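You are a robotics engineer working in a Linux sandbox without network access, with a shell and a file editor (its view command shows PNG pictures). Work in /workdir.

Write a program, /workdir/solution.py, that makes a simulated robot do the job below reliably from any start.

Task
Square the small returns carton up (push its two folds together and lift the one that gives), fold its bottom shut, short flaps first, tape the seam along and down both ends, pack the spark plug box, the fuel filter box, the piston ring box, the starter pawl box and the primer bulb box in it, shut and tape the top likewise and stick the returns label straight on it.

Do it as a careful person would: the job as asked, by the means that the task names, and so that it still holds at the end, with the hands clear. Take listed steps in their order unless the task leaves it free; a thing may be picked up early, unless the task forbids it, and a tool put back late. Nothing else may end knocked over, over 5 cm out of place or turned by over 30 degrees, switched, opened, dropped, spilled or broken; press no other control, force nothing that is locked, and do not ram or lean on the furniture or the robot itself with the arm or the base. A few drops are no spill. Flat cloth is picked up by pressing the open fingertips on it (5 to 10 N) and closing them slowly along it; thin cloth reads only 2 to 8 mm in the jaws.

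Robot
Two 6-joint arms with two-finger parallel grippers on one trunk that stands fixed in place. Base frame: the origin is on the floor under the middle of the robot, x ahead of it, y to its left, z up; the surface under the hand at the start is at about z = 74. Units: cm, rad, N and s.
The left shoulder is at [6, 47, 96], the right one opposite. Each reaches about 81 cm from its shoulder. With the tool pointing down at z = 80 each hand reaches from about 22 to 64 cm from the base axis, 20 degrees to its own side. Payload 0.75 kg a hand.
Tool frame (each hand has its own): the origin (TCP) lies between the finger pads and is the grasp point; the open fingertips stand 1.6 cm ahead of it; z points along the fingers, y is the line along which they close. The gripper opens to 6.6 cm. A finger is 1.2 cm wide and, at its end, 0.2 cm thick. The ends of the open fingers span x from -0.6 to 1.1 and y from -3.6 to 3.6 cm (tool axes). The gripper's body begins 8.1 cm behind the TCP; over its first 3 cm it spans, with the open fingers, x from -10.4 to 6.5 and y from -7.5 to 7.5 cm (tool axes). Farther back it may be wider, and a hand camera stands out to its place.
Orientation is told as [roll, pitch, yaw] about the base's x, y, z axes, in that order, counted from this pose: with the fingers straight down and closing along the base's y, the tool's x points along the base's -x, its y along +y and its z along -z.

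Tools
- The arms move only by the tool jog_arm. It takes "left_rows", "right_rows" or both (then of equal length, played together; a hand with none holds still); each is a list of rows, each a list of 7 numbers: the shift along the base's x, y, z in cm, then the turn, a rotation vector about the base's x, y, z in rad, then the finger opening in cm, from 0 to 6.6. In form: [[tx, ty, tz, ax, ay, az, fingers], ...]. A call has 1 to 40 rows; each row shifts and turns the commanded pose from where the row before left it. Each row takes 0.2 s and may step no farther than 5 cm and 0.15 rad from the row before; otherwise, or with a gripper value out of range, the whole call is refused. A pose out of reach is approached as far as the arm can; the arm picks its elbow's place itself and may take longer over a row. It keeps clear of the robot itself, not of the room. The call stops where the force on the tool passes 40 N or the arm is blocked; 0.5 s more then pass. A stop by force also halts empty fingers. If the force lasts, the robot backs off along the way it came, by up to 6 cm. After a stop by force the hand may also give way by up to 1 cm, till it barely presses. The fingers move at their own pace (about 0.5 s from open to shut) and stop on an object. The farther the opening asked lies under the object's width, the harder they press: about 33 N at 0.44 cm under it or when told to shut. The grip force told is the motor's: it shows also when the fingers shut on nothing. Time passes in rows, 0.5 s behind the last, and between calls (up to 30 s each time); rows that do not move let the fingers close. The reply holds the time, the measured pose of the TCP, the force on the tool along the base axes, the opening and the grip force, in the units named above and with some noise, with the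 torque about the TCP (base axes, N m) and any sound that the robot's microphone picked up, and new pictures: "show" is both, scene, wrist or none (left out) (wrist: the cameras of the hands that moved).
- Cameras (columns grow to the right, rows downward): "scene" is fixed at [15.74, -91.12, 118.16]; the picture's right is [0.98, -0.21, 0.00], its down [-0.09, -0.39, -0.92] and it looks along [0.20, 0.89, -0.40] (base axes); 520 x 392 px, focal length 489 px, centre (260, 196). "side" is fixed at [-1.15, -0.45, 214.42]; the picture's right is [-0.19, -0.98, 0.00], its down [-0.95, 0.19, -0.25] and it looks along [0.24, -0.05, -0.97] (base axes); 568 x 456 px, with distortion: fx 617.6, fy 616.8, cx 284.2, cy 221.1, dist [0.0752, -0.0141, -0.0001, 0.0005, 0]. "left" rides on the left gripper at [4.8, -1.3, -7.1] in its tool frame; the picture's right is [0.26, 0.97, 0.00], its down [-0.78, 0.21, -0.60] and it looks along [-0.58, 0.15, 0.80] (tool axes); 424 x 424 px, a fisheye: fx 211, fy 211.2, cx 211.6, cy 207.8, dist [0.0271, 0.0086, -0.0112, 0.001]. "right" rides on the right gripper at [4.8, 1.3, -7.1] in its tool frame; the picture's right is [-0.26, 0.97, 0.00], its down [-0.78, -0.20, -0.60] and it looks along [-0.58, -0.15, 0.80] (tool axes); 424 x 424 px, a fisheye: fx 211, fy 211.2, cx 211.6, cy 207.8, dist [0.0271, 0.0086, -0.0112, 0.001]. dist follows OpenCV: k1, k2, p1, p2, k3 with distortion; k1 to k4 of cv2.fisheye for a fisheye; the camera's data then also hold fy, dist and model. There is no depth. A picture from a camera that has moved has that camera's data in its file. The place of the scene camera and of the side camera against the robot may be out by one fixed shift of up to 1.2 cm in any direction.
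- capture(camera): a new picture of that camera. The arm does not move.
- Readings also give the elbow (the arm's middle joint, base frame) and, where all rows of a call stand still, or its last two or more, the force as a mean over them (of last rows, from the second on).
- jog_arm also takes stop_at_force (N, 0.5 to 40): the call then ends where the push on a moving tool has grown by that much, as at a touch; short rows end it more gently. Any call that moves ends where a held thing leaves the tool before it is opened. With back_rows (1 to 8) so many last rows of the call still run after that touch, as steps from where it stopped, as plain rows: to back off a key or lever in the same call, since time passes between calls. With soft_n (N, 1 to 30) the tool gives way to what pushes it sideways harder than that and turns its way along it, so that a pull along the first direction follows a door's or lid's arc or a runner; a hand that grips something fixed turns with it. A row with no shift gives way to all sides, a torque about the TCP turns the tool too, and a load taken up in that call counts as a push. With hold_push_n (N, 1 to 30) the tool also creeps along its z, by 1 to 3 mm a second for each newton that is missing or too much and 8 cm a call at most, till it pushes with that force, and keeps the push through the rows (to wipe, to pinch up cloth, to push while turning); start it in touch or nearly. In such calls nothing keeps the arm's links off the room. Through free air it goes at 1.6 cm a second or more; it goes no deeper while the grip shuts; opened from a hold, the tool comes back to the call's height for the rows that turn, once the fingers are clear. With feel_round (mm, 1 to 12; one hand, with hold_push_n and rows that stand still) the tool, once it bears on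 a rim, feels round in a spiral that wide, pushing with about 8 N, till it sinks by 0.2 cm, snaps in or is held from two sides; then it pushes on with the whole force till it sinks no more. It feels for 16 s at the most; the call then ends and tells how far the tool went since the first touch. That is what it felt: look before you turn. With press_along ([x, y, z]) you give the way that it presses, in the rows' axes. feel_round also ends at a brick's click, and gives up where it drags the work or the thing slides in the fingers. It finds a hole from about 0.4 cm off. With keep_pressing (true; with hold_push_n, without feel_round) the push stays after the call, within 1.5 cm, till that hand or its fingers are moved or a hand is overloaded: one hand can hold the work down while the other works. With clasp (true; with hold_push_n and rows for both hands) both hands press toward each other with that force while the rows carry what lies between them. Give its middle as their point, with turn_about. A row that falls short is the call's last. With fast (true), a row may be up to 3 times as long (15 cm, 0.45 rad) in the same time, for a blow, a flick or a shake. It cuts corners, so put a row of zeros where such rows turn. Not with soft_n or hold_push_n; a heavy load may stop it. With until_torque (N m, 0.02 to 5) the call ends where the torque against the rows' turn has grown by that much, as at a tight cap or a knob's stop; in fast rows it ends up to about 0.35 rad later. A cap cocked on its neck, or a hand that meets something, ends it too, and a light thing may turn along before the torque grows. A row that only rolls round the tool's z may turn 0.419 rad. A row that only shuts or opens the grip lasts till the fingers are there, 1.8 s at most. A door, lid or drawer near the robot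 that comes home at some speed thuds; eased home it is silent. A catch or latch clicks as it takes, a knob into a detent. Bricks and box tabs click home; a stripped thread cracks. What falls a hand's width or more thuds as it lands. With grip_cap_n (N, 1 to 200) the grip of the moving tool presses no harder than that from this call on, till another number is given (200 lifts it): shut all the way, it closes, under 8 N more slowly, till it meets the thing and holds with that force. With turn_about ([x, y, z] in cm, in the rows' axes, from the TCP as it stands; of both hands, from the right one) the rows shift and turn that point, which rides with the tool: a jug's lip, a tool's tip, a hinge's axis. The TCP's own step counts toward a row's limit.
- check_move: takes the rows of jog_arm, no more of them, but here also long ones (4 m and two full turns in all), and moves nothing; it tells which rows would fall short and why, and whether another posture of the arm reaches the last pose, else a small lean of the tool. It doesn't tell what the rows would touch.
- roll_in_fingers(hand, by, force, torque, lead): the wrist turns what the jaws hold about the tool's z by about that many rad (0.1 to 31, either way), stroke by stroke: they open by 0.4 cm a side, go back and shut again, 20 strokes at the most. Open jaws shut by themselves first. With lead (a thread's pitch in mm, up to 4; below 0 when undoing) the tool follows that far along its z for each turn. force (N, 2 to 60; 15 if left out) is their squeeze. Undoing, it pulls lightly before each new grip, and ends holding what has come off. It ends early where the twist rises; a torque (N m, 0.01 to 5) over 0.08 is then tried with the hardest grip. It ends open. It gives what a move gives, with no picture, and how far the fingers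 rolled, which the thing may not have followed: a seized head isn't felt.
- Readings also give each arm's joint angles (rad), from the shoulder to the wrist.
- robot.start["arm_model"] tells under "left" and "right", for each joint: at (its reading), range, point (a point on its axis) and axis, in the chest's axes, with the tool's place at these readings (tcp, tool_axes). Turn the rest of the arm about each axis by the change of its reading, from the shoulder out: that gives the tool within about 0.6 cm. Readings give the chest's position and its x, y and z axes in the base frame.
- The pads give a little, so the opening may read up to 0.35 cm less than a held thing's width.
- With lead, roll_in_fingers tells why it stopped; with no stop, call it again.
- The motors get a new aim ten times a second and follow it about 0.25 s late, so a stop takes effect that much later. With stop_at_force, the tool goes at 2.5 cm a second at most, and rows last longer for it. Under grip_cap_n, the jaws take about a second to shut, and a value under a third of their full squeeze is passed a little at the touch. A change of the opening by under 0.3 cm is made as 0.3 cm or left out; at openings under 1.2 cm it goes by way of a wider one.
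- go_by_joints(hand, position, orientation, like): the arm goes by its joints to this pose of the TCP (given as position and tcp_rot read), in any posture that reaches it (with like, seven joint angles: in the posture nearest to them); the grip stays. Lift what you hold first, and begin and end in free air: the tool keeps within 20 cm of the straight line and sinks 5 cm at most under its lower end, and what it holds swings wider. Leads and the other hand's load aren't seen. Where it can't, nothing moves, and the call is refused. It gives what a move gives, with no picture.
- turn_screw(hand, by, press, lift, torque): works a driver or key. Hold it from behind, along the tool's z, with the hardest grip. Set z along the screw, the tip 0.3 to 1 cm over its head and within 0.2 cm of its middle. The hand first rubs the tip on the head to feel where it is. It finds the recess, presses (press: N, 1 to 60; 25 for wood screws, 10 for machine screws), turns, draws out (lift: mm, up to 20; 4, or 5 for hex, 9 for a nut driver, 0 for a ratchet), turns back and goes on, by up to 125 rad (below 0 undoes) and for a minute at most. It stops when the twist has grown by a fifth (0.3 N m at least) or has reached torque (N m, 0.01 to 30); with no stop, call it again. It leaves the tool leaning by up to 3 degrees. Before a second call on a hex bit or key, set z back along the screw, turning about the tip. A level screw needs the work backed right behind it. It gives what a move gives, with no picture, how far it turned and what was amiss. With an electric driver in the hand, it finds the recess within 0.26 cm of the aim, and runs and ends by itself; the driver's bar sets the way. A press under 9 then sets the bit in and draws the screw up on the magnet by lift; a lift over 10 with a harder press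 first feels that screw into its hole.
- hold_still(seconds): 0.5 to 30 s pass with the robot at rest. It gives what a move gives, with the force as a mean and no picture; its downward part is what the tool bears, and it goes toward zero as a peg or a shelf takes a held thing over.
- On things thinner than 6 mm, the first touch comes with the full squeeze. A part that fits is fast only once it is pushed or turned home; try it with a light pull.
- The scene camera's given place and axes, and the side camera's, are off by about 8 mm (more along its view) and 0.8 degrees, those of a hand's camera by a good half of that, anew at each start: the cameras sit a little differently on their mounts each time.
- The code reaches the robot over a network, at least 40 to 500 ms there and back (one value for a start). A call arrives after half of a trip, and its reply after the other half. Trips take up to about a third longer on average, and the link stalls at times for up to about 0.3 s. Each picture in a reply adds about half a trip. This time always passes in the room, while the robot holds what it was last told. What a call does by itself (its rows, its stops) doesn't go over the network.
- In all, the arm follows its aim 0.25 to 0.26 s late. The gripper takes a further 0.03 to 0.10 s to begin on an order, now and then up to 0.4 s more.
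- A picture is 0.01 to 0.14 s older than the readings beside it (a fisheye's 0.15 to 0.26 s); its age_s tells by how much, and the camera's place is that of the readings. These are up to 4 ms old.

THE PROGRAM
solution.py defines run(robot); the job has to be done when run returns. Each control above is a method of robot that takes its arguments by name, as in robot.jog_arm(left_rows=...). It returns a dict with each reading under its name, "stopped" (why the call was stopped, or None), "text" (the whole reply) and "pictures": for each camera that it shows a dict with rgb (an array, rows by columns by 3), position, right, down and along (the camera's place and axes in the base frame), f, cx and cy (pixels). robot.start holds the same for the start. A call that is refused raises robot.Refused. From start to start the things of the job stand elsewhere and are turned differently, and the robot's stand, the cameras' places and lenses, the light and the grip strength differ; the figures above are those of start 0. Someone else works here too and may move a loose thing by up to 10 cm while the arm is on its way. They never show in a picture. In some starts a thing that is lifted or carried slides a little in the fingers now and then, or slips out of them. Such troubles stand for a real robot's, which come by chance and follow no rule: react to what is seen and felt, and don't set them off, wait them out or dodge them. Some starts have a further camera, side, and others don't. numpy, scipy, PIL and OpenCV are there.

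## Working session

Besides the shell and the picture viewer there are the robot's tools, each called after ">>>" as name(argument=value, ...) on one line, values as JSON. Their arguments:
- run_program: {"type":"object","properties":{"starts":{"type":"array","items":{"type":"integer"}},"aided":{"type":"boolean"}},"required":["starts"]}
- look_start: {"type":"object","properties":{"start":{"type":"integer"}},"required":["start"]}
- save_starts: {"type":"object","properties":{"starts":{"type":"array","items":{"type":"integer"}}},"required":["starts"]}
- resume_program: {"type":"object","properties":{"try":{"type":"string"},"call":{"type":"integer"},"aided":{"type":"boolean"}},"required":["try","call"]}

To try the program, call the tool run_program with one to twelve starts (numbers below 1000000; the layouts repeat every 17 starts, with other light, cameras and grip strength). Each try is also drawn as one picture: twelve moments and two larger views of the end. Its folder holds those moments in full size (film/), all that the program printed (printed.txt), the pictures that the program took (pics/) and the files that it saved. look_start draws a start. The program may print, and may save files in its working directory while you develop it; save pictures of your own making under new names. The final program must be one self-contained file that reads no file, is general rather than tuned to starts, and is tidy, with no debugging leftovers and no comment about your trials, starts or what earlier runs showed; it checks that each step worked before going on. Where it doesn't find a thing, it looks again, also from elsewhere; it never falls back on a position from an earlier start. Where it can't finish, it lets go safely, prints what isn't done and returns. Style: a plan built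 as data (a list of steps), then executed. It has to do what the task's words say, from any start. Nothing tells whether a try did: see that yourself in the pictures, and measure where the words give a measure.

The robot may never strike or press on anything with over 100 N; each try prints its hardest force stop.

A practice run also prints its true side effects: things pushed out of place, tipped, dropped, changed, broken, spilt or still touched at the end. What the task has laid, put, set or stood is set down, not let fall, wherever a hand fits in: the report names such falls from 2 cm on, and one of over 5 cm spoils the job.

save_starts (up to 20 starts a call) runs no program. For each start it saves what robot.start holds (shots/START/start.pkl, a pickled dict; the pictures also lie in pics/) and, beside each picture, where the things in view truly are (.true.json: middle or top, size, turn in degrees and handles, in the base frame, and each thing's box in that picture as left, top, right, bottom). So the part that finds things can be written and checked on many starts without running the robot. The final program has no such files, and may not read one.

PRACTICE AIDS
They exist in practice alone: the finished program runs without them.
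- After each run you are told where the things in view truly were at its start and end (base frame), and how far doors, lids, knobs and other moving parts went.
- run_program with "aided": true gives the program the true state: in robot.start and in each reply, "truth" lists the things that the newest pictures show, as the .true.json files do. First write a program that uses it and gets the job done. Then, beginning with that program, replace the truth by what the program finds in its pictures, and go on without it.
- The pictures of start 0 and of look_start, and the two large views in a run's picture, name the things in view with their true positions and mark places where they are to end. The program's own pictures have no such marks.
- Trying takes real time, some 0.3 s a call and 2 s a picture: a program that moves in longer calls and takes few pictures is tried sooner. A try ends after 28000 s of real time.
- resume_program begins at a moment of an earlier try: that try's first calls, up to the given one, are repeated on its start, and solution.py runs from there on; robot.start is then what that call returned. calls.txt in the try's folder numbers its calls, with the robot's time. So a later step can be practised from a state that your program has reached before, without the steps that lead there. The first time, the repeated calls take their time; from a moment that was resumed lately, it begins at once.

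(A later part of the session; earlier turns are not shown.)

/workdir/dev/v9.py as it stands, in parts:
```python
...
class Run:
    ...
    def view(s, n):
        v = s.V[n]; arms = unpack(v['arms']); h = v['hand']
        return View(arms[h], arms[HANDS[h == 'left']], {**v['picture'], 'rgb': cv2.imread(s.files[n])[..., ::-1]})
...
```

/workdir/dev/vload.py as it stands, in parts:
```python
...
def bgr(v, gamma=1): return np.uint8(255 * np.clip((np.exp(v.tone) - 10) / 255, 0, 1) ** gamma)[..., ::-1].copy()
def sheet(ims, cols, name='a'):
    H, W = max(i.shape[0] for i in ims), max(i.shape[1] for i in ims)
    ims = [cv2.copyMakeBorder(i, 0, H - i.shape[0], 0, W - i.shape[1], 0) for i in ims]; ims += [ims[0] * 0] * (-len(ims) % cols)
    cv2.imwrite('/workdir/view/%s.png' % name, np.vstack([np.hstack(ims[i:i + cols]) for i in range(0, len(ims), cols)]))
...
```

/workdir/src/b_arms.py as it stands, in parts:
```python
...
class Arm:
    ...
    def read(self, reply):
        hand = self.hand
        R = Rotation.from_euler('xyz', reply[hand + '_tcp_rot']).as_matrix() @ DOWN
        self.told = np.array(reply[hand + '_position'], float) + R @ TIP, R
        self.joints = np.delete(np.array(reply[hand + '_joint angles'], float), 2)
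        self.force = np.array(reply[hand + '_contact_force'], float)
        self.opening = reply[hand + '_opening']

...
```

>>> run_program(starts=[1,2,3,4,5,6], aided=true)

```text
start 1: the program ran to its end; ended at 550 s after 188 calls; force stops 0; side effects: none; picture: runs/066_start1/film.png
truly, at the start (base frame, cm): small returns carton middle [41.2, 9.1, 74.4], turned -101.0 degrees; spark plug box middle [42.3, 30.4, 75.4], turned -99.0 degrees; small returns carton inside top [36.8, 9.9, 82.0], turned -101.0 degrees; fuel filter box middle [34.1, 49.3, 75.7], turned 3.0 degrees; piston ring box middle [31.2, -24.3, 75.0], turned 103.0 degrees; starter pawl box middle [35.1, -42.3, 75.2], turned -14.0 degrees; primer bulb box middle [41.1, -24.6, 75.6], turned -73.0 degrees; returns label middle [53.1, 40.4, 81.5], turned -114.0 degrees; small returns carton back wall middle [38.2, -5.6, 75.3], turned to 178.0 degrees (shut 90.0, open 0.0); small returns carton back bottom flap middle [29.5, -3.9, 75.3], turned to 0.0 degrees (shut 90.0, open 0.0); small returns carton left bottom flap middle [33.5, 14.2, 75.0], turned to 0.0 degrees (shut 90.0, open 0.0); small returns carton left wall middle [41.8, 12.5, 75.0], turned to 2.0 degrees (shut 90.0, open 0.0); small returns carton back top flap middle [46.9, -7.4, 75.3], turned to 0.0 degrees (shut 90.0, open 0.0); small returns carton front bottom flap middle [32.4, 10.8, 74.4], turned to 0.0 degrees (shut 90.0, open 0.0); small returns carton left top flap middle [50.2, 10.8, 75.0], turned to 0.0 degrees (shut 90.0, open 0.0); small returns carton front top flap middle [49.9, 7.3, 74.4], turned to 0.0 degrees (shut 90.0, open 0.0)
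truly, at the end (base frame, cm): small returns carton middle [30.8, 0.5, 86.8], turned -54.0 degrees; spark plug box middle [42.3, 30.4, 75.4], turned -99.0 degrees; small returns carton inside top [37.0, 5.0, 91.3], turned -54.0 degrees; fuel filter box middle [34.1, 49.3, 75.7], turned 3.0 degrees; piston ring box middle [31.2, -24.3, 75.0], turned 103.0 degrees; starter pawl box middle [35.1, -42.3, 75.2], turned -14.0 degrees; primer bulb box middle [41.1, -24.4, 75.6], turned -74.0 degrees; returns label middle [53.1, 40.4, 81.5], turned -114.0 degrees; small returns carton left bottom flap middle [32.8, 10.7, 91.4], turned to 92.2 degrees (shut 90.0, open 0.0); small returns carton left wall middle [30.7, 13.8, 86.8], turned to 87.4 degrees (shut 90.0, open 0.0); small returns carton back bottom flap middle [41.2, 7.2, 94.2], turned to 53.2 degrees (shut 90.0, open 0.0); small returns carton front bottom flap middle [33.2, 2.2, 94.4], turned to 49.5 degrees (shut 90.0, open 0.0); small returns carton right bottom flap middle [41.7, -1.1, 91.4], turned to 92.3 degrees (shut 90.0, open 0.0); small returns carton right wall middle [43.8, -4.3, 86.8], turned to 87.4 degrees (shut 90.0, open 0.0); small returns carton back wall middle [43.6, 9.0, 86.8], turned to 92.6 degrees (shut 90.0, open 0.0); small returns carton left top flap middle [30.7, 13.8, 78.4], turned to 0.0 degrees (shut 90.0, open 0.0)
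truly, parts that move: small returns carton back wall turns from 90 (shut) to 0 (open) degrees: 178 at the start, 45 to 178 on the way, 92.6 at the end; small returns carton back bottom flap turns from 90 (shut) to 0 (open) degrees: 0 at the start, -1.4 to 90.4 on the way, 53.2 at the end; small returns carton left bottom flap turns from 90 (shut) to 0 (open) degrees: 0 at the start, 0 to 152.1 on the way, 92.2 at the end; small returns carton left wall turns from 90 (shut) to 0 (open) degrees: 2 at the start, 2 to 135 on the way, 87.4 at the end; small returns carton back top flap turns from 90 (shut) to 0 (open) degrees: 0 at the start, 0 to 1.2 on the way, 0 at the end; small returns carton front bottom flap turns from 90 (shut) to 0 (open) degrees: 0 at the start, -1.4 to 84.8 on the way, 49.5 at the end; small returns carton left top flap turns from 90 (shut) to 0 (open) degrees: 0 at the start, 0 to 0 on the way, 0 at the end; small returns carton front top flap turns from 90 (shut) to 0 (open) degrees: 0 at the start, 0 to 1.5 on the way, 1.3 at the end
Trying to drop: not recovered.
ready[mat [42.  6.]] stand[a75] square[a99] short1[/92/85; /92/93] long1[/53/50] 
GAVE UP tape1 #186: || show; 53,-13,114,80,-69,90X; THING MISSEEN fallen gun [ 0.2 -0.5 -1.5 -0.2  0.8 -3.2]; F the jaws do not shut on the fallen gun; unseen; F the fallen gun lies out of reach; unseen; F the fallen gun lies out of reach END tape1 #188 t549

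start 2: the program ran to its end; ended at 668 s after 265 calls; force stops 0; side effects: none; picture: runs/066_start2/film.png
truly, at the start (base frame, cm): small returns carton middle [44.4, 3.9, 74.4], turned -104.0 degrees; spark plug box middle [42.3, 27.4, 75.3], turned 0.0 degrees; small returns carton inside top [40.1, 5.0, 82.0], turned -104.0 degrees; fuel filter box middle [36.3, 40.3, 75.7], turned 101.0 degrees; piston ring box middle [32.3, -28.7, 75.0], turned -71.0 degrees; starter pawl box middle [37.2, -44.4, 75.2], turned -83.0 degrees; primer bulb box middle [41.4, -25.3, 75.6], turned -69.0 degrees; returns label middle [57.6, 35.9, 81.5], turned -70.0 degrees; small returns carton back bottom flap middle [32.2, -8.4, 75.3], turned to 0.0 degrees (shut 90.0, open 0.0); small returns carton right bottom flap middle [31.7, -11.9, 74.6], turned to -0.0 degrees (shut 90.0, open 0.0); small returns carton back wall middle [40.8, -10.6, 75.3], turned to 178.0 degrees (shut 90.0, open 0.0); small returns carton back top flap middle [49.4, -12.8, 75.3], turned to 0.0 degrees (shut 90.0, open 0.0); small returns carton front bottom flap middle [35.8, 6.1, 74.4], turned to 0.0 degrees (shut 90.0, open 0.0); small returns carton left bottom flap middle [37.0, 9.4, 75.0], turned to 0.0 degrees (shut 90.0, open 0.0); small returns carton left wall middle [45.3, 7.3, 75.0], turned to 2.0 degrees (shut 90.0, open 0.0); small returns carton front top flap middle [53.0, 1.8, 74.4], turned to 0.0 degrees (shut 90.0, open 0.0)
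truly, at the end (base frame, cm): small returns carton middle [34.9, -1.0, 86.8], turned -59.0 degrees; spark plug box middle [42.3, 27.4, 75.3], turned 0.0 degrees; small returns carton inside top [41.5, 3.0, 91.3], turned -59.0 degrees; fuel filter box middle [36.3, 40.3, 75.7], turned 101.0 degrees; piston ring box middle [32.3, -28.7, 75.0], turned -71.0 degrees; starter pawl box middle [37.2, -44.4, 75.2], turned -83.0 degrees; primer bulb box middle [41.2, -25.0, 75.6], turned -71.0 degrees; returns label middle [57.6, 35.9, 81.5], turned -70.0 degrees; small returns carton left bottom flap middle [37.7, 9.0, 91.5], turned to 90.1 degrees (shut 90.0, open 0.0); small returns carton front bottom flap middle [37.4, 0.5, 94.4], turned to 48.9 degrees (shut 90.0, open 0.0); small returns carton left wall middle [35.8, 12.3, 86.8], turned to 87.9 degrees (shut 90.0, open 0.0); small returns carton right bottom flap middle [45.5, -3.5, 91.3], turned to 92.9 degrees (shut 90.0, open 0.0); small returns carton back bottom flap middle [45.7, 4.9, 94.3], turned to 51.8 degrees (shut 90.0, open 0.0); small returns carton right wall middle [47.4, -6.8, 86.8], turned to 87.9 degrees (shut 90.0, open 0.0); small returns carton left top flap middle [35.8, 12.3, 78.4], turned to 0.0 degrees (shut 90.0, open 0.0); small returns carton back wall middle [48.3, 6.5, 86.8], turned to 92.1 degrees (shut 90.0, open 0.0)
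truly, parts that move: small returns carton back bottom flap turns from 90 (shut) to 0 (open) degrees: 0 at the start, -1.5 to 88.1 on the way, 51.8 at the end; small returns carton right bottom flap turns from 90 (shut) to 0 (open) degrees: -0 at the start, -0 to 152.9 on the way, 92.9 at the end; small returns carton back wall turns from 90 (shut) to 0 (open) degrees: 178 at the start, 45.9 to 178 on the way, 92.1 at the end; small returns carton back top flap turns from 90 (shut) to 0 (open) degrees: 0 at the start, 0 to 2.5 on the way, 0 at the end; small returns carton front bottom flap turns from 90 (shut) to 0 (open) degrees: 0 at the start, -1.4 to 83.6 on the way, 48.9 at the end; small returns carton left bottom flap turns from 90 (shut) to 0 (open) degrees: 0 at the start, 0 to 148.1 on the way, 90.1 at the end; small returns carton left wall turns from 90 (shut) to 0 (open) degrees: 2 at the start, 2 to 134.1 on the way, 87.9 at the end; small returns carton front top flap turns from 90 (shut) to 0 (open) degrees: 0 at the start, -0.2 to 2 on the way, 2 at the end
Trying to drop: not recovered.
ready[mat [48.  1.]] stand[a73] square[a98] short1[/85/92; /90/93] long1[/52/49] 
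GAVE UP tape1 #263: || rear; 61,-26,-11,78,-6,3; 63,-30,10,77,-0,0; || reared; unseen; F the fallen gun is not to be seen; unseen; F the fallen gun is not to be seen; unseen; F the fallen gun is not to be seen END tape1 #265 t668

start 3: the program ran to its end; ended at 1036 s after 412 calls; force stops 0; side effects: rt rings on the floor; picture: runs/066_start3/film.png
truly, at the start (base frame, cm): small returns carton middle [36.3, 9.3, 74.4], turned -87.0 degrees; spark plug box middle [26.2, 36.3, 75.3], turned 157.0 degrees; small returns carton inside top [31.9, 9.1, 82.0], turned -87.0 degrees; fuel filter box middle [36.2, 43.5, 75.7], turned -115.0 degrees; piston ring box middle [38.4, -43.6, 75.0], turned -100.0 degrees; starter pawl box middle [23.6, -29.5, 75.2], turned -80.0 degrees; primer bulb box middle [31.8, -22.7, 75.6], turned -105.0 degrees; returns label middle [48.6, 39.1, 81.5], turned -90.0 degrees; label feeder middle [51.2, 39.1, 77.7], turned -90.0 degrees; small returns carton left top flap middle [44.6, 13.2, 75.0], turned to 0.0 degrees (shut 90.0, open 0.0); small returns carton back bottom flap middle [28.2, -6.1, 75.3], turned to 0.0 degrees (shut 90.0, open 0.0); small returns carton left wall middle [36.2, 12.8, 75.0], turned to 2.0 degrees (shut 90.0, open 0.0); small returns carton back wall middle [37.0, -5.7, 75.3], turned to 178.0 degrees (shut 90.0, open 0.0); small returns carton front top flap middle [45.2, 9.7, 74.4], turned to 0.0 degrees (shut 90.0, open 0.0); small returns carton left bottom flap middle [27.7, 12.4, 75.0], turned to 0.0 degrees (shut 90.0, open 0.0); small returns carton back top flap middle [45.9, -5.3, 75.3], turned to 0.0 degrees (shut 90.0, open 0.0)
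truly, at the end (base frame, cm): small returns carton middle [30.0, -1.6, 86.8], turned -58.0 degrees; spark plug box middle [26.2, 36.3, 75.3], turned 157.0 degrees; small returns carton inside top [36.5, 2.5, 91.3], turned -58.0 degrees; fuel filter box middle [36.2, 43.5, 75.7], turned -115.0 degrees; piston ring box middle [20.7, -129.4, 2.6], turned 178.0 degrees; starter pawl box middle [23.6, -29.5, 75.2], turned -80.0 degrees; primer bulb box middle [28.9, -17.5, 75.6], turned -78.0 degrees; returns label middle [48.6, 39.1, 81.5], turned -90.0 degrees; small returns carton left bottom flap middle [32.6, 8.4, 91.3], turned to 93.0 degrees (shut 90.0, open 0.0); small returns carton left wall middle [30.7, 11.7, 86.8], turned to 87.4 degrees (shut 90.0, open 0.0); small returns carton front bottom flap middle [33.2, 0.4, 91.9], turned to 90.4 degrees (shut 90.0, open 0.0); small returns carton right bottom flap middle [40.7, -3.9, 91.3], turned to 92.7 degrees (shut 90.0, open 0.0); small returns carton back bottom flap middle [40.1, 4.0, 91.9], turned to 90.4 degrees (shut 90.0, open 0.0); small returns carton right wall middle [42.6, -7.2, 86.8], turned to 87.4 degrees (shut 90.0, open 0.0); small returns carton left top flap middle [30.7, 11.7, 78.4], turned to 0.0 degrees (shut 90.0, open 0.0); small returns carton back wall middle [43.3, 6.0, 86.8], turned to 92.6 degrees (shut 90.0, open 0.0)
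truly, parts that move: small returns carton left top flap turns from 90 (shut) to 0 (open) degrees: 0 at the start, 0 to 0 on the way, 0 at the end; small returns carton back bottom flap turns from 90 (shut) to 0 (open) degrees: 0 at the start, -1.5 to 90.4 on the way, 90.4 at the end; small returns carton left wall turns from 90 (shut) to 0 (open) degrees: 2 at the start, 2 to 135 on the way, 87.4 at the end; small returns carton back wall turns from 90 (shut) to 0 (open) degrees: 178 at the start, 45 to 178 on the way, 92.6 at the end; small returns carton front top flap turns from 90 (shut) to 0 (open) degrees: 0 at the start, -0.7 to 1.7 on the way, 0.5 at the end; small returns carton left bottom flap turns from 90 (shut) to 0 (open) degrees: 0 at the start, 0 to 152.3 on the way, 93 at the end; small returns carton back top flap turns from 90 (shut) to 0 (open) degrees: 0 at the start, 0 to 1.5 on the way, 1.5 at the end; small returns carton front bottom flap turns from 90 (shut) to 0 (open) degrees: 0 at the start, -1.4 to 90.4 on the way, 90.4 at the end
ready[mat [37.  6.]] open[THING MISSEEN flat carton [ 0.4 -0.1  0.3]] stand[a74] square[a99] short1[/90/86; /93/93] long1[/46/49] tape1[|| aloft; 53,-25,150,79,21,-90; 53,-27,-8,77,-0,-0; 52,-25,9,77,0,0; || wall; 51,-27,104,79,21,-90; 52,-27,-8,77,-0,0; 52,-25,9,77,0,0; || rear; 54,-23,-16,77,-0,0; 52,-25,10,77,0,-0; || between; 54,-27,117,79,21,-90; 53,-27,-11,77,-0,0; 52,-25,9,77,-0,0; || top; 45,-38,-96,77,0,-0; 52,-26,8,77,-0,-0] END tape1 #412 t1036

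start 4: the program ran to its end; ended at 975 s after 387 calls; force stops 0; side effects: none; picture: runs/066_start4/film.png
truly, at the start (base frame, cm): small returns carton middle [44.0, 10.3, 74.4], turned -84.0 degrees; spark plug box middle [36.2, 46.0, 75.3], turned 42.0 degrees; small returns carton inside top [39.6, 9.8, 82.0], turned -84.0 degrees; fuel filter box middle [29.5, 30.5, 75.7], turned -3.0 degrees; piston ring box middle [29.7, -22.9, 75.0], turned 47.0 degrees; starter pawl box middle [32.0, -32.2, 75.2], turned 131.0 degrees; primer bulb box middle [40.9, -22.3, 75.6], turned -67.0 degrees; returns label middle [60.4, 35.6, 81.5], turned -61.0 degrees; small returns carton left wall middle [43.6, 13.8, 75.0], turned to 2.0 degrees (shut 90.0, open 0.0); small returns carton left bottom flap middle [35.2, 12.8, 75.0], turned to 0.0 degrees (shut 90.0, open 0.0); small returns carton left top flap middle [52.0, 14.7, 75.0], turned to 0.0 degrees (shut 90.0, open 0.0); small returns carton front bottom flap middle [35.2, 9.3, 74.4], turned to 0.0 degrees (shut 90.0, open 0.0); small returns carton back bottom flap middle [36.9, -5.6, 75.3], turned to 0.0 degrees (shut 90.0, open 0.0); small returns carton front top flap middle [52.8, 11.3, 74.4], turned to 0.0 degrees (shut 90.0, open 0.0); small returns carton back wall middle [45.7, -4.6, 75.3], turned to 178.0 degrees (shut 90.0, open 0.0); label feeder middle [62.6, 36.8, 77.7], turned -61.0 degrees
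truly, at the end (base frame, cm): small returns carton middle [32.3, -0.9, 86.8], turned -57.0 degrees; spark plug box middle [36.2, 46.0, 75.3], turned 42.0 degrees; small returns carton inside top [38.7, 3.3, 91.3], turned -57.0 degrees; fuel filter box middle [29.5, 30.5, 75.7], turned -3.0 degrees; piston ring box middle [29.3, -23.8, 75.0], turned 37.0 degrees; starter pawl box middle [32.0, -32.2, 75.2], turned 131.0 degrees; primer bulb box middle [34.6, -22.8, 75.6], turned 36.0 degrees; returns label middle [60.4, 35.6, 81.5], turned -61.0 degrees; small returns carton left bottom flap middle [34.7, 9.2, 91.5], turned to 91.1 degrees (shut 90.0, open 0.0); small returns carton left wall middle [32.8, 12.5, 86.8], turned to 87.8 degrees (shut 90.0, open 0.0); small returns carton front bottom flap middle [35.5, 1.2, 91.9], turned to 90.3 degrees (shut 90.0, open 0.0); small returns carton right bottom flap middle [43.0, -3.0, 91.4], turned to 92.6 degrees (shut 90.0, open 0.0); small returns carton back bottom flap middle [42.3, 5.0, 91.9], turned to 90.4 degrees (shut 90.0, open 0.0); small returns carton right wall middle [45.0, -6.3, 86.8], turned to 87.8 degrees (shut 90.0, open 0.0); small returns carton back wall middle [45.5, 7.0, 86.8], turned to 92.2 degrees (shut 90.0, open 0.0); small returns carton left top flap middle [32.8, 12.5, 78.4], turned to 0.0 degrees (shut 90.0, open 0.0)
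truly, parts that move: small returns carton left wall turns from 90 (shut) to 0 (open) degrees: 2 at the start, 2 to 133.4 on the way, 87.8 at the end; small returns carton left bottom flap turns from 90 (shut) to 0 (open) degrees: 0 at the start, 0 to 149.7 on the way, 91.1 at the end; small returns carton left top flap turns from 90 (shut) to 0 (open) degrees: 0 at the start, 0 to 0 on the way, 0 at the end; small returns carton front bottom flap turns from 90 (shut) to 0 (open) degrees: 0 at the start, -1.4 to 90.4 on the way, 90.3 at the end; small returns carton back bottom flap turns from 90 (shut) to 0 (open) degrees: 0 at the start, -1.5 to 90.4 on the way, 90.4 at the end; small returns carton front top flap turns from 90 (shut) to 0 (open) degrees: 0 at the start, 0 to 1.8 on the way, 0.9 at the end; small returns carton back wall turns from 90 (shut) to 0 (open) degrees: 178 at the start, 46.6 to 178 on the way, 92.2 at the end; small returns carton back top flap turns from 90 (shut) to 0 (open) degrees: 0 at the start, 0 to 2.8 on the way, 0.9 at the end
Trying to drop: not recovered.
ready[mat [42.  6.] MIS spark plug box [-0.2  0.2 -3.3]] stand[a73] square[a98] short1[/91/87; /91/93] long1[/53/50] 
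GAVE UP tape1 #385: || top; 51,-31,-94,77,0,0; 57,-25,10,77,0,-0; || rear; 58,-22,-34,77,0,-0; 58,-24,9,77,-0,0; || reared; 63,-29,-17,79,27,-90X; 59,-25,4,77,4,-179; 51,-35,25,79,21,-90; 57,-27,-10,77,0,-0; 58,-27,10,77,0,-0; || show; 59,-27,128,79,21,-90; F the jaws do not shut on the fallen gun; 59,-27,128,79,21,-90; F the jaws do not shut on the fallen gun; 59,-27,129,80,-0,90X; F the jaws do not shut on the fallen gun END tape1 #387 t975

start 5: the program ran to its end; ended at 592 s after 212 calls; force stops 0; side effects: none; picture: runs/066_start5/film.png
truly, at the start (base frame, cm): small returns carton middle [48.0, 1.0, 74.4], turned -115.0 degrees; spark plug box middle [34.9, 33.7, 75.3], turned -127.0 degrees; small returns carton inside top [44.0, 2.9, 82.0], turned -115.0 degrees; fuel filter box middle [44.3, 36.3, 75.7], turned -160.0 degrees; piston ring box middle [35.0, -25.8, 75.0], turned -96.0 degrees; starter pawl box middle [37.1, -46.1, 75.2], turned 17.0 degrees; primer bulb box middle [37.5, -38.0, 75.6], turned 86.0 degrees; returns label middle [61.9, 33.6, 81.5], turned -85.0 degrees; small returns carton left bottom flap middle [41.9, 7.8, 75.0], turned to 0.0 degrees (shut 90.0, open 0.0); small returns carton back bottom flap middle [33.6, -8.8, 75.3], turned to 0.0 degrees (shut 90.0, open 0.0); small returns carton right bottom flap middle [32.4, -12.1, 74.6], turned to -0.0 degrees (shut 90.0, open 0.0); small returns carton front bottom flap middle [40.0, 4.8, 74.4], turned to 0.0 degrees (shut 90.0, open 0.0); small returns carton back wall middle [41.6, -12.6, 75.3], turned to 178.0 degrees (shut 90.0, open 0.0); small returns carton left wall middle [49.5, 4.2, 75.0], turned to 2.0 degrees (shut 90.0, open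 0.0); small returns carton back top flap middle [49.6, -16.4, 75.3], turned to 0.0 degrees (shut 90.0, open 0.0); small returns carton left top flap middle [57.2, 0.5, 75.0], turned to 0.0 degrees (shut 90.0, open 0.0)
truly, at the end (base frame, cm): small returns carton middle [35.2, -1.1, 86.8], turned -57.0 degrees; spark plug box middle [34.9, 33.7, 75.3], turned -127.0 degrees; small returns carton inside top [41.7, 3.0, 91.3], turned -57.0 degrees; fuel filter box middle [44.3, 36.3, 75.7], turned -160.0 degrees; piston ring box middle [35.0, -25.8, 75.0], turned -96.0 degrees; starter pawl box middle [37.1, -46.1, 75.2], turned 17.0 degrees; primer bulb box middle [37.5, -38.0, 75.6], turned 86.0 degrees; returns label middle [61.9, 33.6, 81.5], turned -85.0 degrees; small returns carton left bottom flap middle [37.7, 8.9, 91.6], turned to 88.7 degrees (shut 90.0, open 0.0); small returns carton front bottom flap middle [37.7, 0.5, 94.4], turned to 49.5 degrees (shut 90.0, open 0.0); small returns carton left wall middle [35.8, 12.2, 86.8], turned to 87.5 degrees (shut 90.0, open 0.0); small returns carton right bottom flap middle [46.0, -3.3, 91.3], turned to 93.1 degrees (shut 90.0, open 0.0); small returns carton back bottom flap middle [45.9, 5.0, 94.2], turned to 53.1 degrees (shut 90.0, open 0.0); small returns carton right wall middle [47.9, -6.6, 86.8], turned to 87.5 degrees (shut 90.0, open 0.0); small returns carton left top flap middle [35.8, 12.2, 78.4], turned to 0.0 degrees (shut 90.0, open 0.0); small returns carton back wall middle [48.5, 6.7, 86.8], turned to 92.5 degrees (shut 90.0, open 0.0)
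truly, parts that move: small returns carton left bottom flap turns from 90 (shut) to 0 (open) degrees: 0 at the start, 0 to 145.4 on the way, 88.7 at the end; small returns carton back bottom flap turns from 90 (shut) to 0 (open) degrees: 0 at the start, 0 to 90.1 on the way, 53.1 at the end; small returns carton right bottom flap turns from 90 (shut) to 0 (open) degrees: -0 at the start, -0 to 153.3 on the way, 93.1 at the end; small returns carton front bottom flap turns from 90 (shut) to 0 (open) degrees: 0 at the start, 0 to 84.6 on the way, 49.5 at the end; small returns carton back wall turns from 90 (shut) to 0 (open) degrees: 178 at the start, 47.5 to 178 on the way, 92.5 at the end; small returns carton left wall turns from 90 (shut) to 0 (open) degrees: 2 at the start, 2 to 132.5 on the way, 87.5 at the end; small returns carton back top flap turns from 90 (shut) to 0 (open) degrees: 0 at the start, 0 to 1.7 on the way, 0 at the end; small returns carton left top flap turns from 90 (shut) to 0 (open) degrees: 0 at the start, 0 to 0 on the way, 0 at the end
Trying to drop: not recovered.
ready[mat [47.  1.]] stand[a73] square[a97] short1[/88/89; /88/93] long1[/53/50] 
GAVE UP tape1 #210: || between; unseen; F the fallen gun is not to be seen; unseen; F the fallen gun is not to be seen; unseen; F the fallen gun is not to be seen END tape1 #212 t592

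start 6: the program ran to its end; ended at 466 s after 182 calls; force stops 0; side effects: rt primer on the floor; picture: runs/066_start6/film.png
truly, at the start (base frame, cm): small returns carton middle [45.4, 12.6, 74.4], turned -76.0 degrees; spark plug box middle [31.7, 45.7, 75.3], turned 146.0 degrees; small returns carton inside top [41.1, 11.5, 82.0], turned -76.0 degrees; fuel filter box middle [40.7, 32.1, 75.7], turned -123.0 degrees; piston ring box middle [31.5, -22.4, 75.0], turned -79.0 degrees; starter pawl box middle [30.8, -31.2, 75.2], turned -94.0 degrees; primer bulb box middle [37.8, -39.0, 75.6], turned 86.0 degrees; returns label middle [52.6, 39.0, 81.5], turned -121.0 degrees; small returns carton left wall middle [44.5, 16.0, 75.0], turned to 2.0 degrees (shut 90.0, open 0.0); small returns carton left bottom flap middle [36.3, 13.8, 75.0], turned to 0.0 degrees (shut 90.0, open 0.0); small returns carton back bottom flap middle [40.6, -4.2, 75.3], turned to 0.0 degrees (shut 90.0, open 0.0); small returns carton left top flap middle [52.8, 18.1, 75.0], turned to 0.0 degrees (shut 90.0, open 0.0); small returns carton front bottom flap middle [36.8, 10.3, 74.4], turned to 0.0 degrees (shut 90.0, open 0.0); small returns carton front top flap middle [54.0, 14.8, 74.4], turned to 0.0 degrees (shut 90.0, open 0.0); label feeder middle [54.8, 37.7, 77.7], turned -121.0 degrees; small returns carton back wall middle [49.2, -1.9, 75.3], turned to 178.0 degrees (shut 90.0, open 0.0)
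truly, at the end (base frame, cm): small returns carton middle [32.4, -0.5, 86.8], turned -60.0 degrees; spark plug box middle [31.7, 45.7, 75.3], turned 146.0 degrees; small returns carton inside top [39.0, 3.4, 91.3], turned -60.0 degrees; fuel filter box middle [40.7, 32.1, 75.7], turned -123.0 degrees; piston ring box middle [31.5, -22.4, 75.0], turned -79.0 degrees; starter pawl box middle [30.8, -31.2, 75.2], turned -94.0 degrees; primer bulb box middle [-19.3, -37.6, 1.6], turned 72.0 degrees; returns label middle [52.6, 39.0, 81.5], turned -121.0 degrees; small returns carton left bottom flap middle [35.3, 9.4, 91.4], turned to 92.4 degrees (shut 90.0, open 0.0); small returns carton left wall middle [33.5, 12.8, 86.8], turned to 87.6 degrees (shut 90.0, open 0.0); small returns carton front bottom flap middle [35.7, 1.4, 91.9], turned to 90.4 degrees (shut 90.0, open 0.0); small returns carton right bottom flap middle [43.0, -3.2, 91.4], turned to 92.1 degrees (shut 90.0, open 0.0); small returns carton right wall middle [44.8, -6.5, 86.8], turned to 87.6 degrees (shut 90.0, open 0.0); small returns carton back bottom flap middle [42.6, 4.8, 91.9], turned to 90.4 degrees (shut 90.0, open 0.0); small returns carton left top flap middle [33.5, 12.8, 78.4], turned to 0.0 degrees (shut 90.0, open 0.0); small returns carton back wall middle [45.9, 6.7, 86.8], turned to 92.4 degrees (shut 90.0, open 0.0)
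truly, parts that move: small returns carton left wall turns from 90 (shut) to 0 (open) degrees: 2 at the start, 2 to 133.4 on the way, 87.6 at the end; small returns carton left bottom flap turns from 90 (shut) to 0 (open) degrees: 0 at the start, 0 to 152.2 on the way, 92.4 at the end; small returns carton back bottom flap turns from 90 (shut) to 0 (open) degrees: 0 at the start, -1.5 to 90.4 on the way, 90.4 at the end; small returns carton left top flap turns from 90 (shut) to 0 (open) degrees: 0 at the start, 0 to 0 on the way, 0 at the end; small returns carton front bottom flap turns from 90 (shut) to 0 (open) degrees: 0 at the start, -1.4 to 90.4 on the way, 90.4 at the end; small returns carton front top flap turns from 90 (shut) to 0 (open) degrees: 0 at the start, 0 to 1.5 on the way, 0.6 at the end; small returns carton back wall turns from 90 (shut) to 0 (open) degrees: 178 at the start, 46.6 to 178 on the way, 92.4 at the end; small returns carton right bottom flap turns from 90 (shut) to 0 (open) degrees: -0 at the start, -0 to 151.6 on the way, 92.1 at the end
Trying to drop: not recovered.
ready[mat [42.  6.]] stand[a73] square[a98] short1[/92/83; /92/92] long1[/53/50] 
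GAVE UP tape1 #180: || top; 59,-50,166,77,5,177; F the jaws do not shut on the fallen gun; F the right hand is held up by something; 61,-51,167,77,6,-178; F the jaws do not shut on the fallen gun END tape1 #182 t466
```

```bash
cd /workdir && for s in 2 5; do grep -n -A14 "DROP" runs/066_start$s/log.txt | tail -16 | cut -c1-200; done; for s in 4 6; do grep -n -B9 -A2 "RAISED" runs/066_start$s/log.txt | head -14 | cut -c1-260; done; ls runs/066_start2/film
```

```text
--
251:-- DROP reared 189
252-#190 t498 jog r[ 55.8 -32.7  92.9] e[ 0.1 -0.1  0.1] r1 F[1 0 1] o2.99  
253-#191 t500 hol   
254-#192 t501 jog l[ 31.   23.8 113. ] e[ 0.  0. -0.] r0 F[ 0 -2 -3] o6.61 r[ 54.9 -35.4  97.8] e[-0.  0. -0.] r0 F[ 6 -1 -3] o2.99  
255-#193 t504 jog l[ 31.8  22.6 108.9] e[ 0.1  0.1 -0. ] r0 F[0 1 2] o6.61 r[ 58.8 -27.1 110.1] e[ 0.1 -0.2 -0.1] r1 F[6 2 0] o6.58  
256-#194 t505 go_ l[ 31.9  22.4 107.9] e[ 0.2 -0.1 -1.1] r0 F[0 1 2] o6.61  
257-#195 t506 go_ r[ 51.8 -23.7 108.3] e[-6.8  3.2 -1.9] r16 F[5 2 0] o6.58  
258-#196 t509 jog l[ 32.   21.9 105.9] e[-0.  0. -0.] r0 F[0 1 1] o6.61 r[ 31.9 -16.8 106.1] e[-0.   0.1  0.2] r1 F[3 3 1] o6.58  
259-#197 t512 jog r[ 43.7 -24.  103.7] e[-0.3 -0.  -0.3] r1 F[-5 -3 -3] o6.58  
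260-#198 view right
261-#199 t514 jog r[ 50.2 -35.  106.1] e[ 0.2 -0.   0.1] r0 F[-7 -1 -4] o6.58  
262-#200 view right
263-#201 t515 jog r[ 40.9 -43.9 102.9] e[-0.1  0.1 -0.1] r0 F[6 0 2] o6.58  
264-#202 view right
265-   spot -> False 0.2s
197:-- DROP between 136
198-#137 t373 jog r[ 58.9 -24.2 110.3] e[ 0.  -0.  -0.2] r1 F[ 2  0 -2] o2.96  heard: thud
199-#138 t375 hol   
200-#139 t376 jog l[ 30.7  23.7 113. ] e[-0.1 -0.  -0.1] r0 F[ 0 -1 -3] o6.59 r[ 57.  -26.4 115.1] e[ 0.2 -0.  -0.3] r1 F[ 0  0 -2] o2.96  
201-#140 t378 jog l[ 31.4  22.8 110. ] e[-0.   0.1 -0. ] r1 F[1 0 2] o6.59 r[ 54.5 -25.4 114.8] e[ 0.1  0.1 -0.2] r0 F[5 3 0] o6.59  
202-#141 t379 go_ l[ 31.4  22.4 108.8] e[-0.  -0.3 -1.2] r1 F[1 0 3] o6.59  
203-#142 t380 go_ r[ 49.8 -23.4 111.3] e[-4.5  2.1 -3.7] r13 F[4 3 1] o6.59  
204-#143 t382 jog l[ 31.7  21.9 106. ] e[-0.1  0.1  0.1] r1 F[0 0 1] o6.59 r[ 32.1 -16.8 105.8] e[ 0.2  0.  -0.1] r0 F[4 4 1] o6.59  
205-#144 t385 jog r[ 43.9 -24.1 104.1] e[-0.1 -0.1  0.1] r1 F[-4 -3 -3] o6.59  
206-#145 view right
207-#146 t387 jog r[ 49.9 -35.1 106.1] e[-0.1 -0.1  0.1] r0 F[-6 -3 -4] o6.59  
208-#147 view right
209-#148 t389 jog r[ 41.  -43.9 102.9] e[ 0.   0.1 -0.1] r0 F[5 1 2] o6.59  
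210-#149 view right
211-   spot -> False 13.1s
457-   grip 32 of 32 [ 4.9 -2.2 -0.1] [-0.   1.  -0.2] False 0.3s
458-#351 t891 jog r[ 59.7 -29.9  90.4] e[-0.2  0.1  0.2] r0 F[-10  -2  -1] o6.56  
459-#352 view right
460-   THING fallen gun [ 59.3 -27.  128.   79.4  21.3 269.5] -> [ 59.3 -27.  127.5  79.5  21.  269.5] error [ 0.   0.1 -0.3  0.2  0.3 -0.5]
461-#353 t893 jog r[ 59.7 -27.9  86.4] e[0.1 0.3 0.3] r1 F[3 0 2] o6.56  
462-#354 t894 jog r[ 59.6 -28.3  85.9] e[-0.  -0.  -0.1] r1 F[8 1 0] o6.56  
463-#355 t896 jog r[ 59.4 -27.   82.8] e[-0.1 -0.1 -0.1] r0 F[2 0 1] o6.56  
464-#356 t898 jog r[ 59.4 -26.9  82.8] e[-0.1 -0.  -0. ] r0 F[2 0 9] o5.80  
465-#357 t900 jog r[ 59.4 -26.9  82.8] e[-0.1 -0.  -0. ] r0 F[1 0 0] o6.60  
466:   RAISED #357 ('the jaws do not shut on the fallen gun',) take:1320 < shift_gun:1824 < recover_gun:1841 < drop_test:2221 < execute:2188 < run:2451
467-  * F the jaws do not shut on the fallen gun
468-#358 t902 jog l[ 28.   23.8 113. ] e[-0.   0.1 -0. ] r0 F[ 0 -2 -3] o6.56 r[ 59.4 -28.3  90.3] e[-0.2 -0.3 -0.3] r1 F[-2  1 -3] o6.60  
--
477-   FALLEN [ 59.1 -27.1 128.7  79.5  21.3 269.2] true [ 59.1 -27.2 128.2  79.3  20.6 -90. ] 10s {'name': 'red tape gun', 'centre': [61.1, -30.1, 78.9], 'size': [30.7, 12.5, 5.8], 'yaw': 128.0, 'tilt': 90, 'foot_top_z': [67.6, 90.3], 'handles': [[66.9, -37.4
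204-#154 view right
205-   THING fallen gun [ 59.3 -50.3 165.9  76.7   4.4 177. ] -> [ 59.1 -50.  164.8  77.   -0.1 173.6] error [-0.2  0.2 -1.2  0.1 -5.  -2.9]
206-#155 t410 jog r[ 72.2 -56.5  79.7] e[ 0.3 -0.1  1.6] r2 F[-8  1 13] o4.97  
207-#156 t411 jog r[ 72.3 -56.7  79.7] e[ 0.4 -0.2  1.5] r2 F[-10   1  21] o4.97  
208-#157 t412 jog r[ 72.4 -56.6  79.7] e[ 0.5 -0.1  1.5] r2 F[-1  0 24] o4.97  
209-#158 t413 jog r[ 72.3 -56.5  79.8] e[0.4 0.  1.6] r1 F[ 9 -1 22] o4.97  
210-#159 t414 jog r[ 75.4 -57.1  80.2] e[ 1.  -0.2  4.5] r3 F[-15   1  34] o4.97  
211-#160 t416 jog r[ 75.4 -57.1  80.3] e[ 1.1 -0.3  4.6] r3 F[-13   2  33] o0.00  
212-#161 t418 jog r[ 75.4 -57.1  80.2] e[ 1.1 -0.3  4.6] r3 F[-10   2  34] o4.99  
213:   RAISED #161 ('the jaws do not shut on the fallen gun',) take:1320 < shift_gun:1824 < recover_gun:1841 < drop_test:2221 < execute:2188 < run:2451
214-  * F the jaws do not shut on the fallen gun
215-#162 t419 jog l[ 27.4  23.8 113.1] e[-0.   0.1  0.1] r1 F[ 0  0 -2] o6.60 r[ 71.5 -56.5  80.8] e[-0.7  0.  -2. ] r3 F[ 6  0 -3] o4.99  
216-#163 t424 jog l[ 28.4  21.9 106.1] e[-0.1  0.1  0.1] r0 F[1 0 2] o6.60 r[ 28.7 -17.1 104.1] e[ 0.2 -0.3 -1.9] r3 F[2 2 1] o6.59  
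217:   RAISED #163 ('the right hand is held up by something',) learn:345 < swing:534 < swing:2268 < park:1300 < stand_back:2161 < drop_test:2221
00_0s.png
01_24s.png
02_70s.png
03_89s.png
04_107s.png
05_172s.png
06_226s.png
07_308s.png
08_382s.png
09_448s.png
10_563s.png
11_668s.png
```

```bash
cd /workdir && cat > dev/t5.py <<'EOF'
exec(open('/workdir/dev/v9.py').read())
ims=[]
for st in (2,5,1):
    r=Run(66,st); l=[l for l in r.looks if l['kind']=='fallen'][-3]
    ims+=[bgr(r.view(n))[:260] for n in l['views'][:3]]
    f=sorted(glob.glob(r.d+'/film/*.png'))[-1]
sheet(ims,3,'a')
sheet([cv2.resize(cv2.imread(sorted(glob.glob('/workdir/runs/066_start%d/film/*.png'%st))[-1]),None,fx=0.8,fy=0.8) for st in (2,5,1,6)],2,'b')
EOF
python dev/t5.py; python -c "
import cv2; print(cv2.imread('/workdir/view/b.png').shape)"
```

```text
(640, 1024, 3)
```

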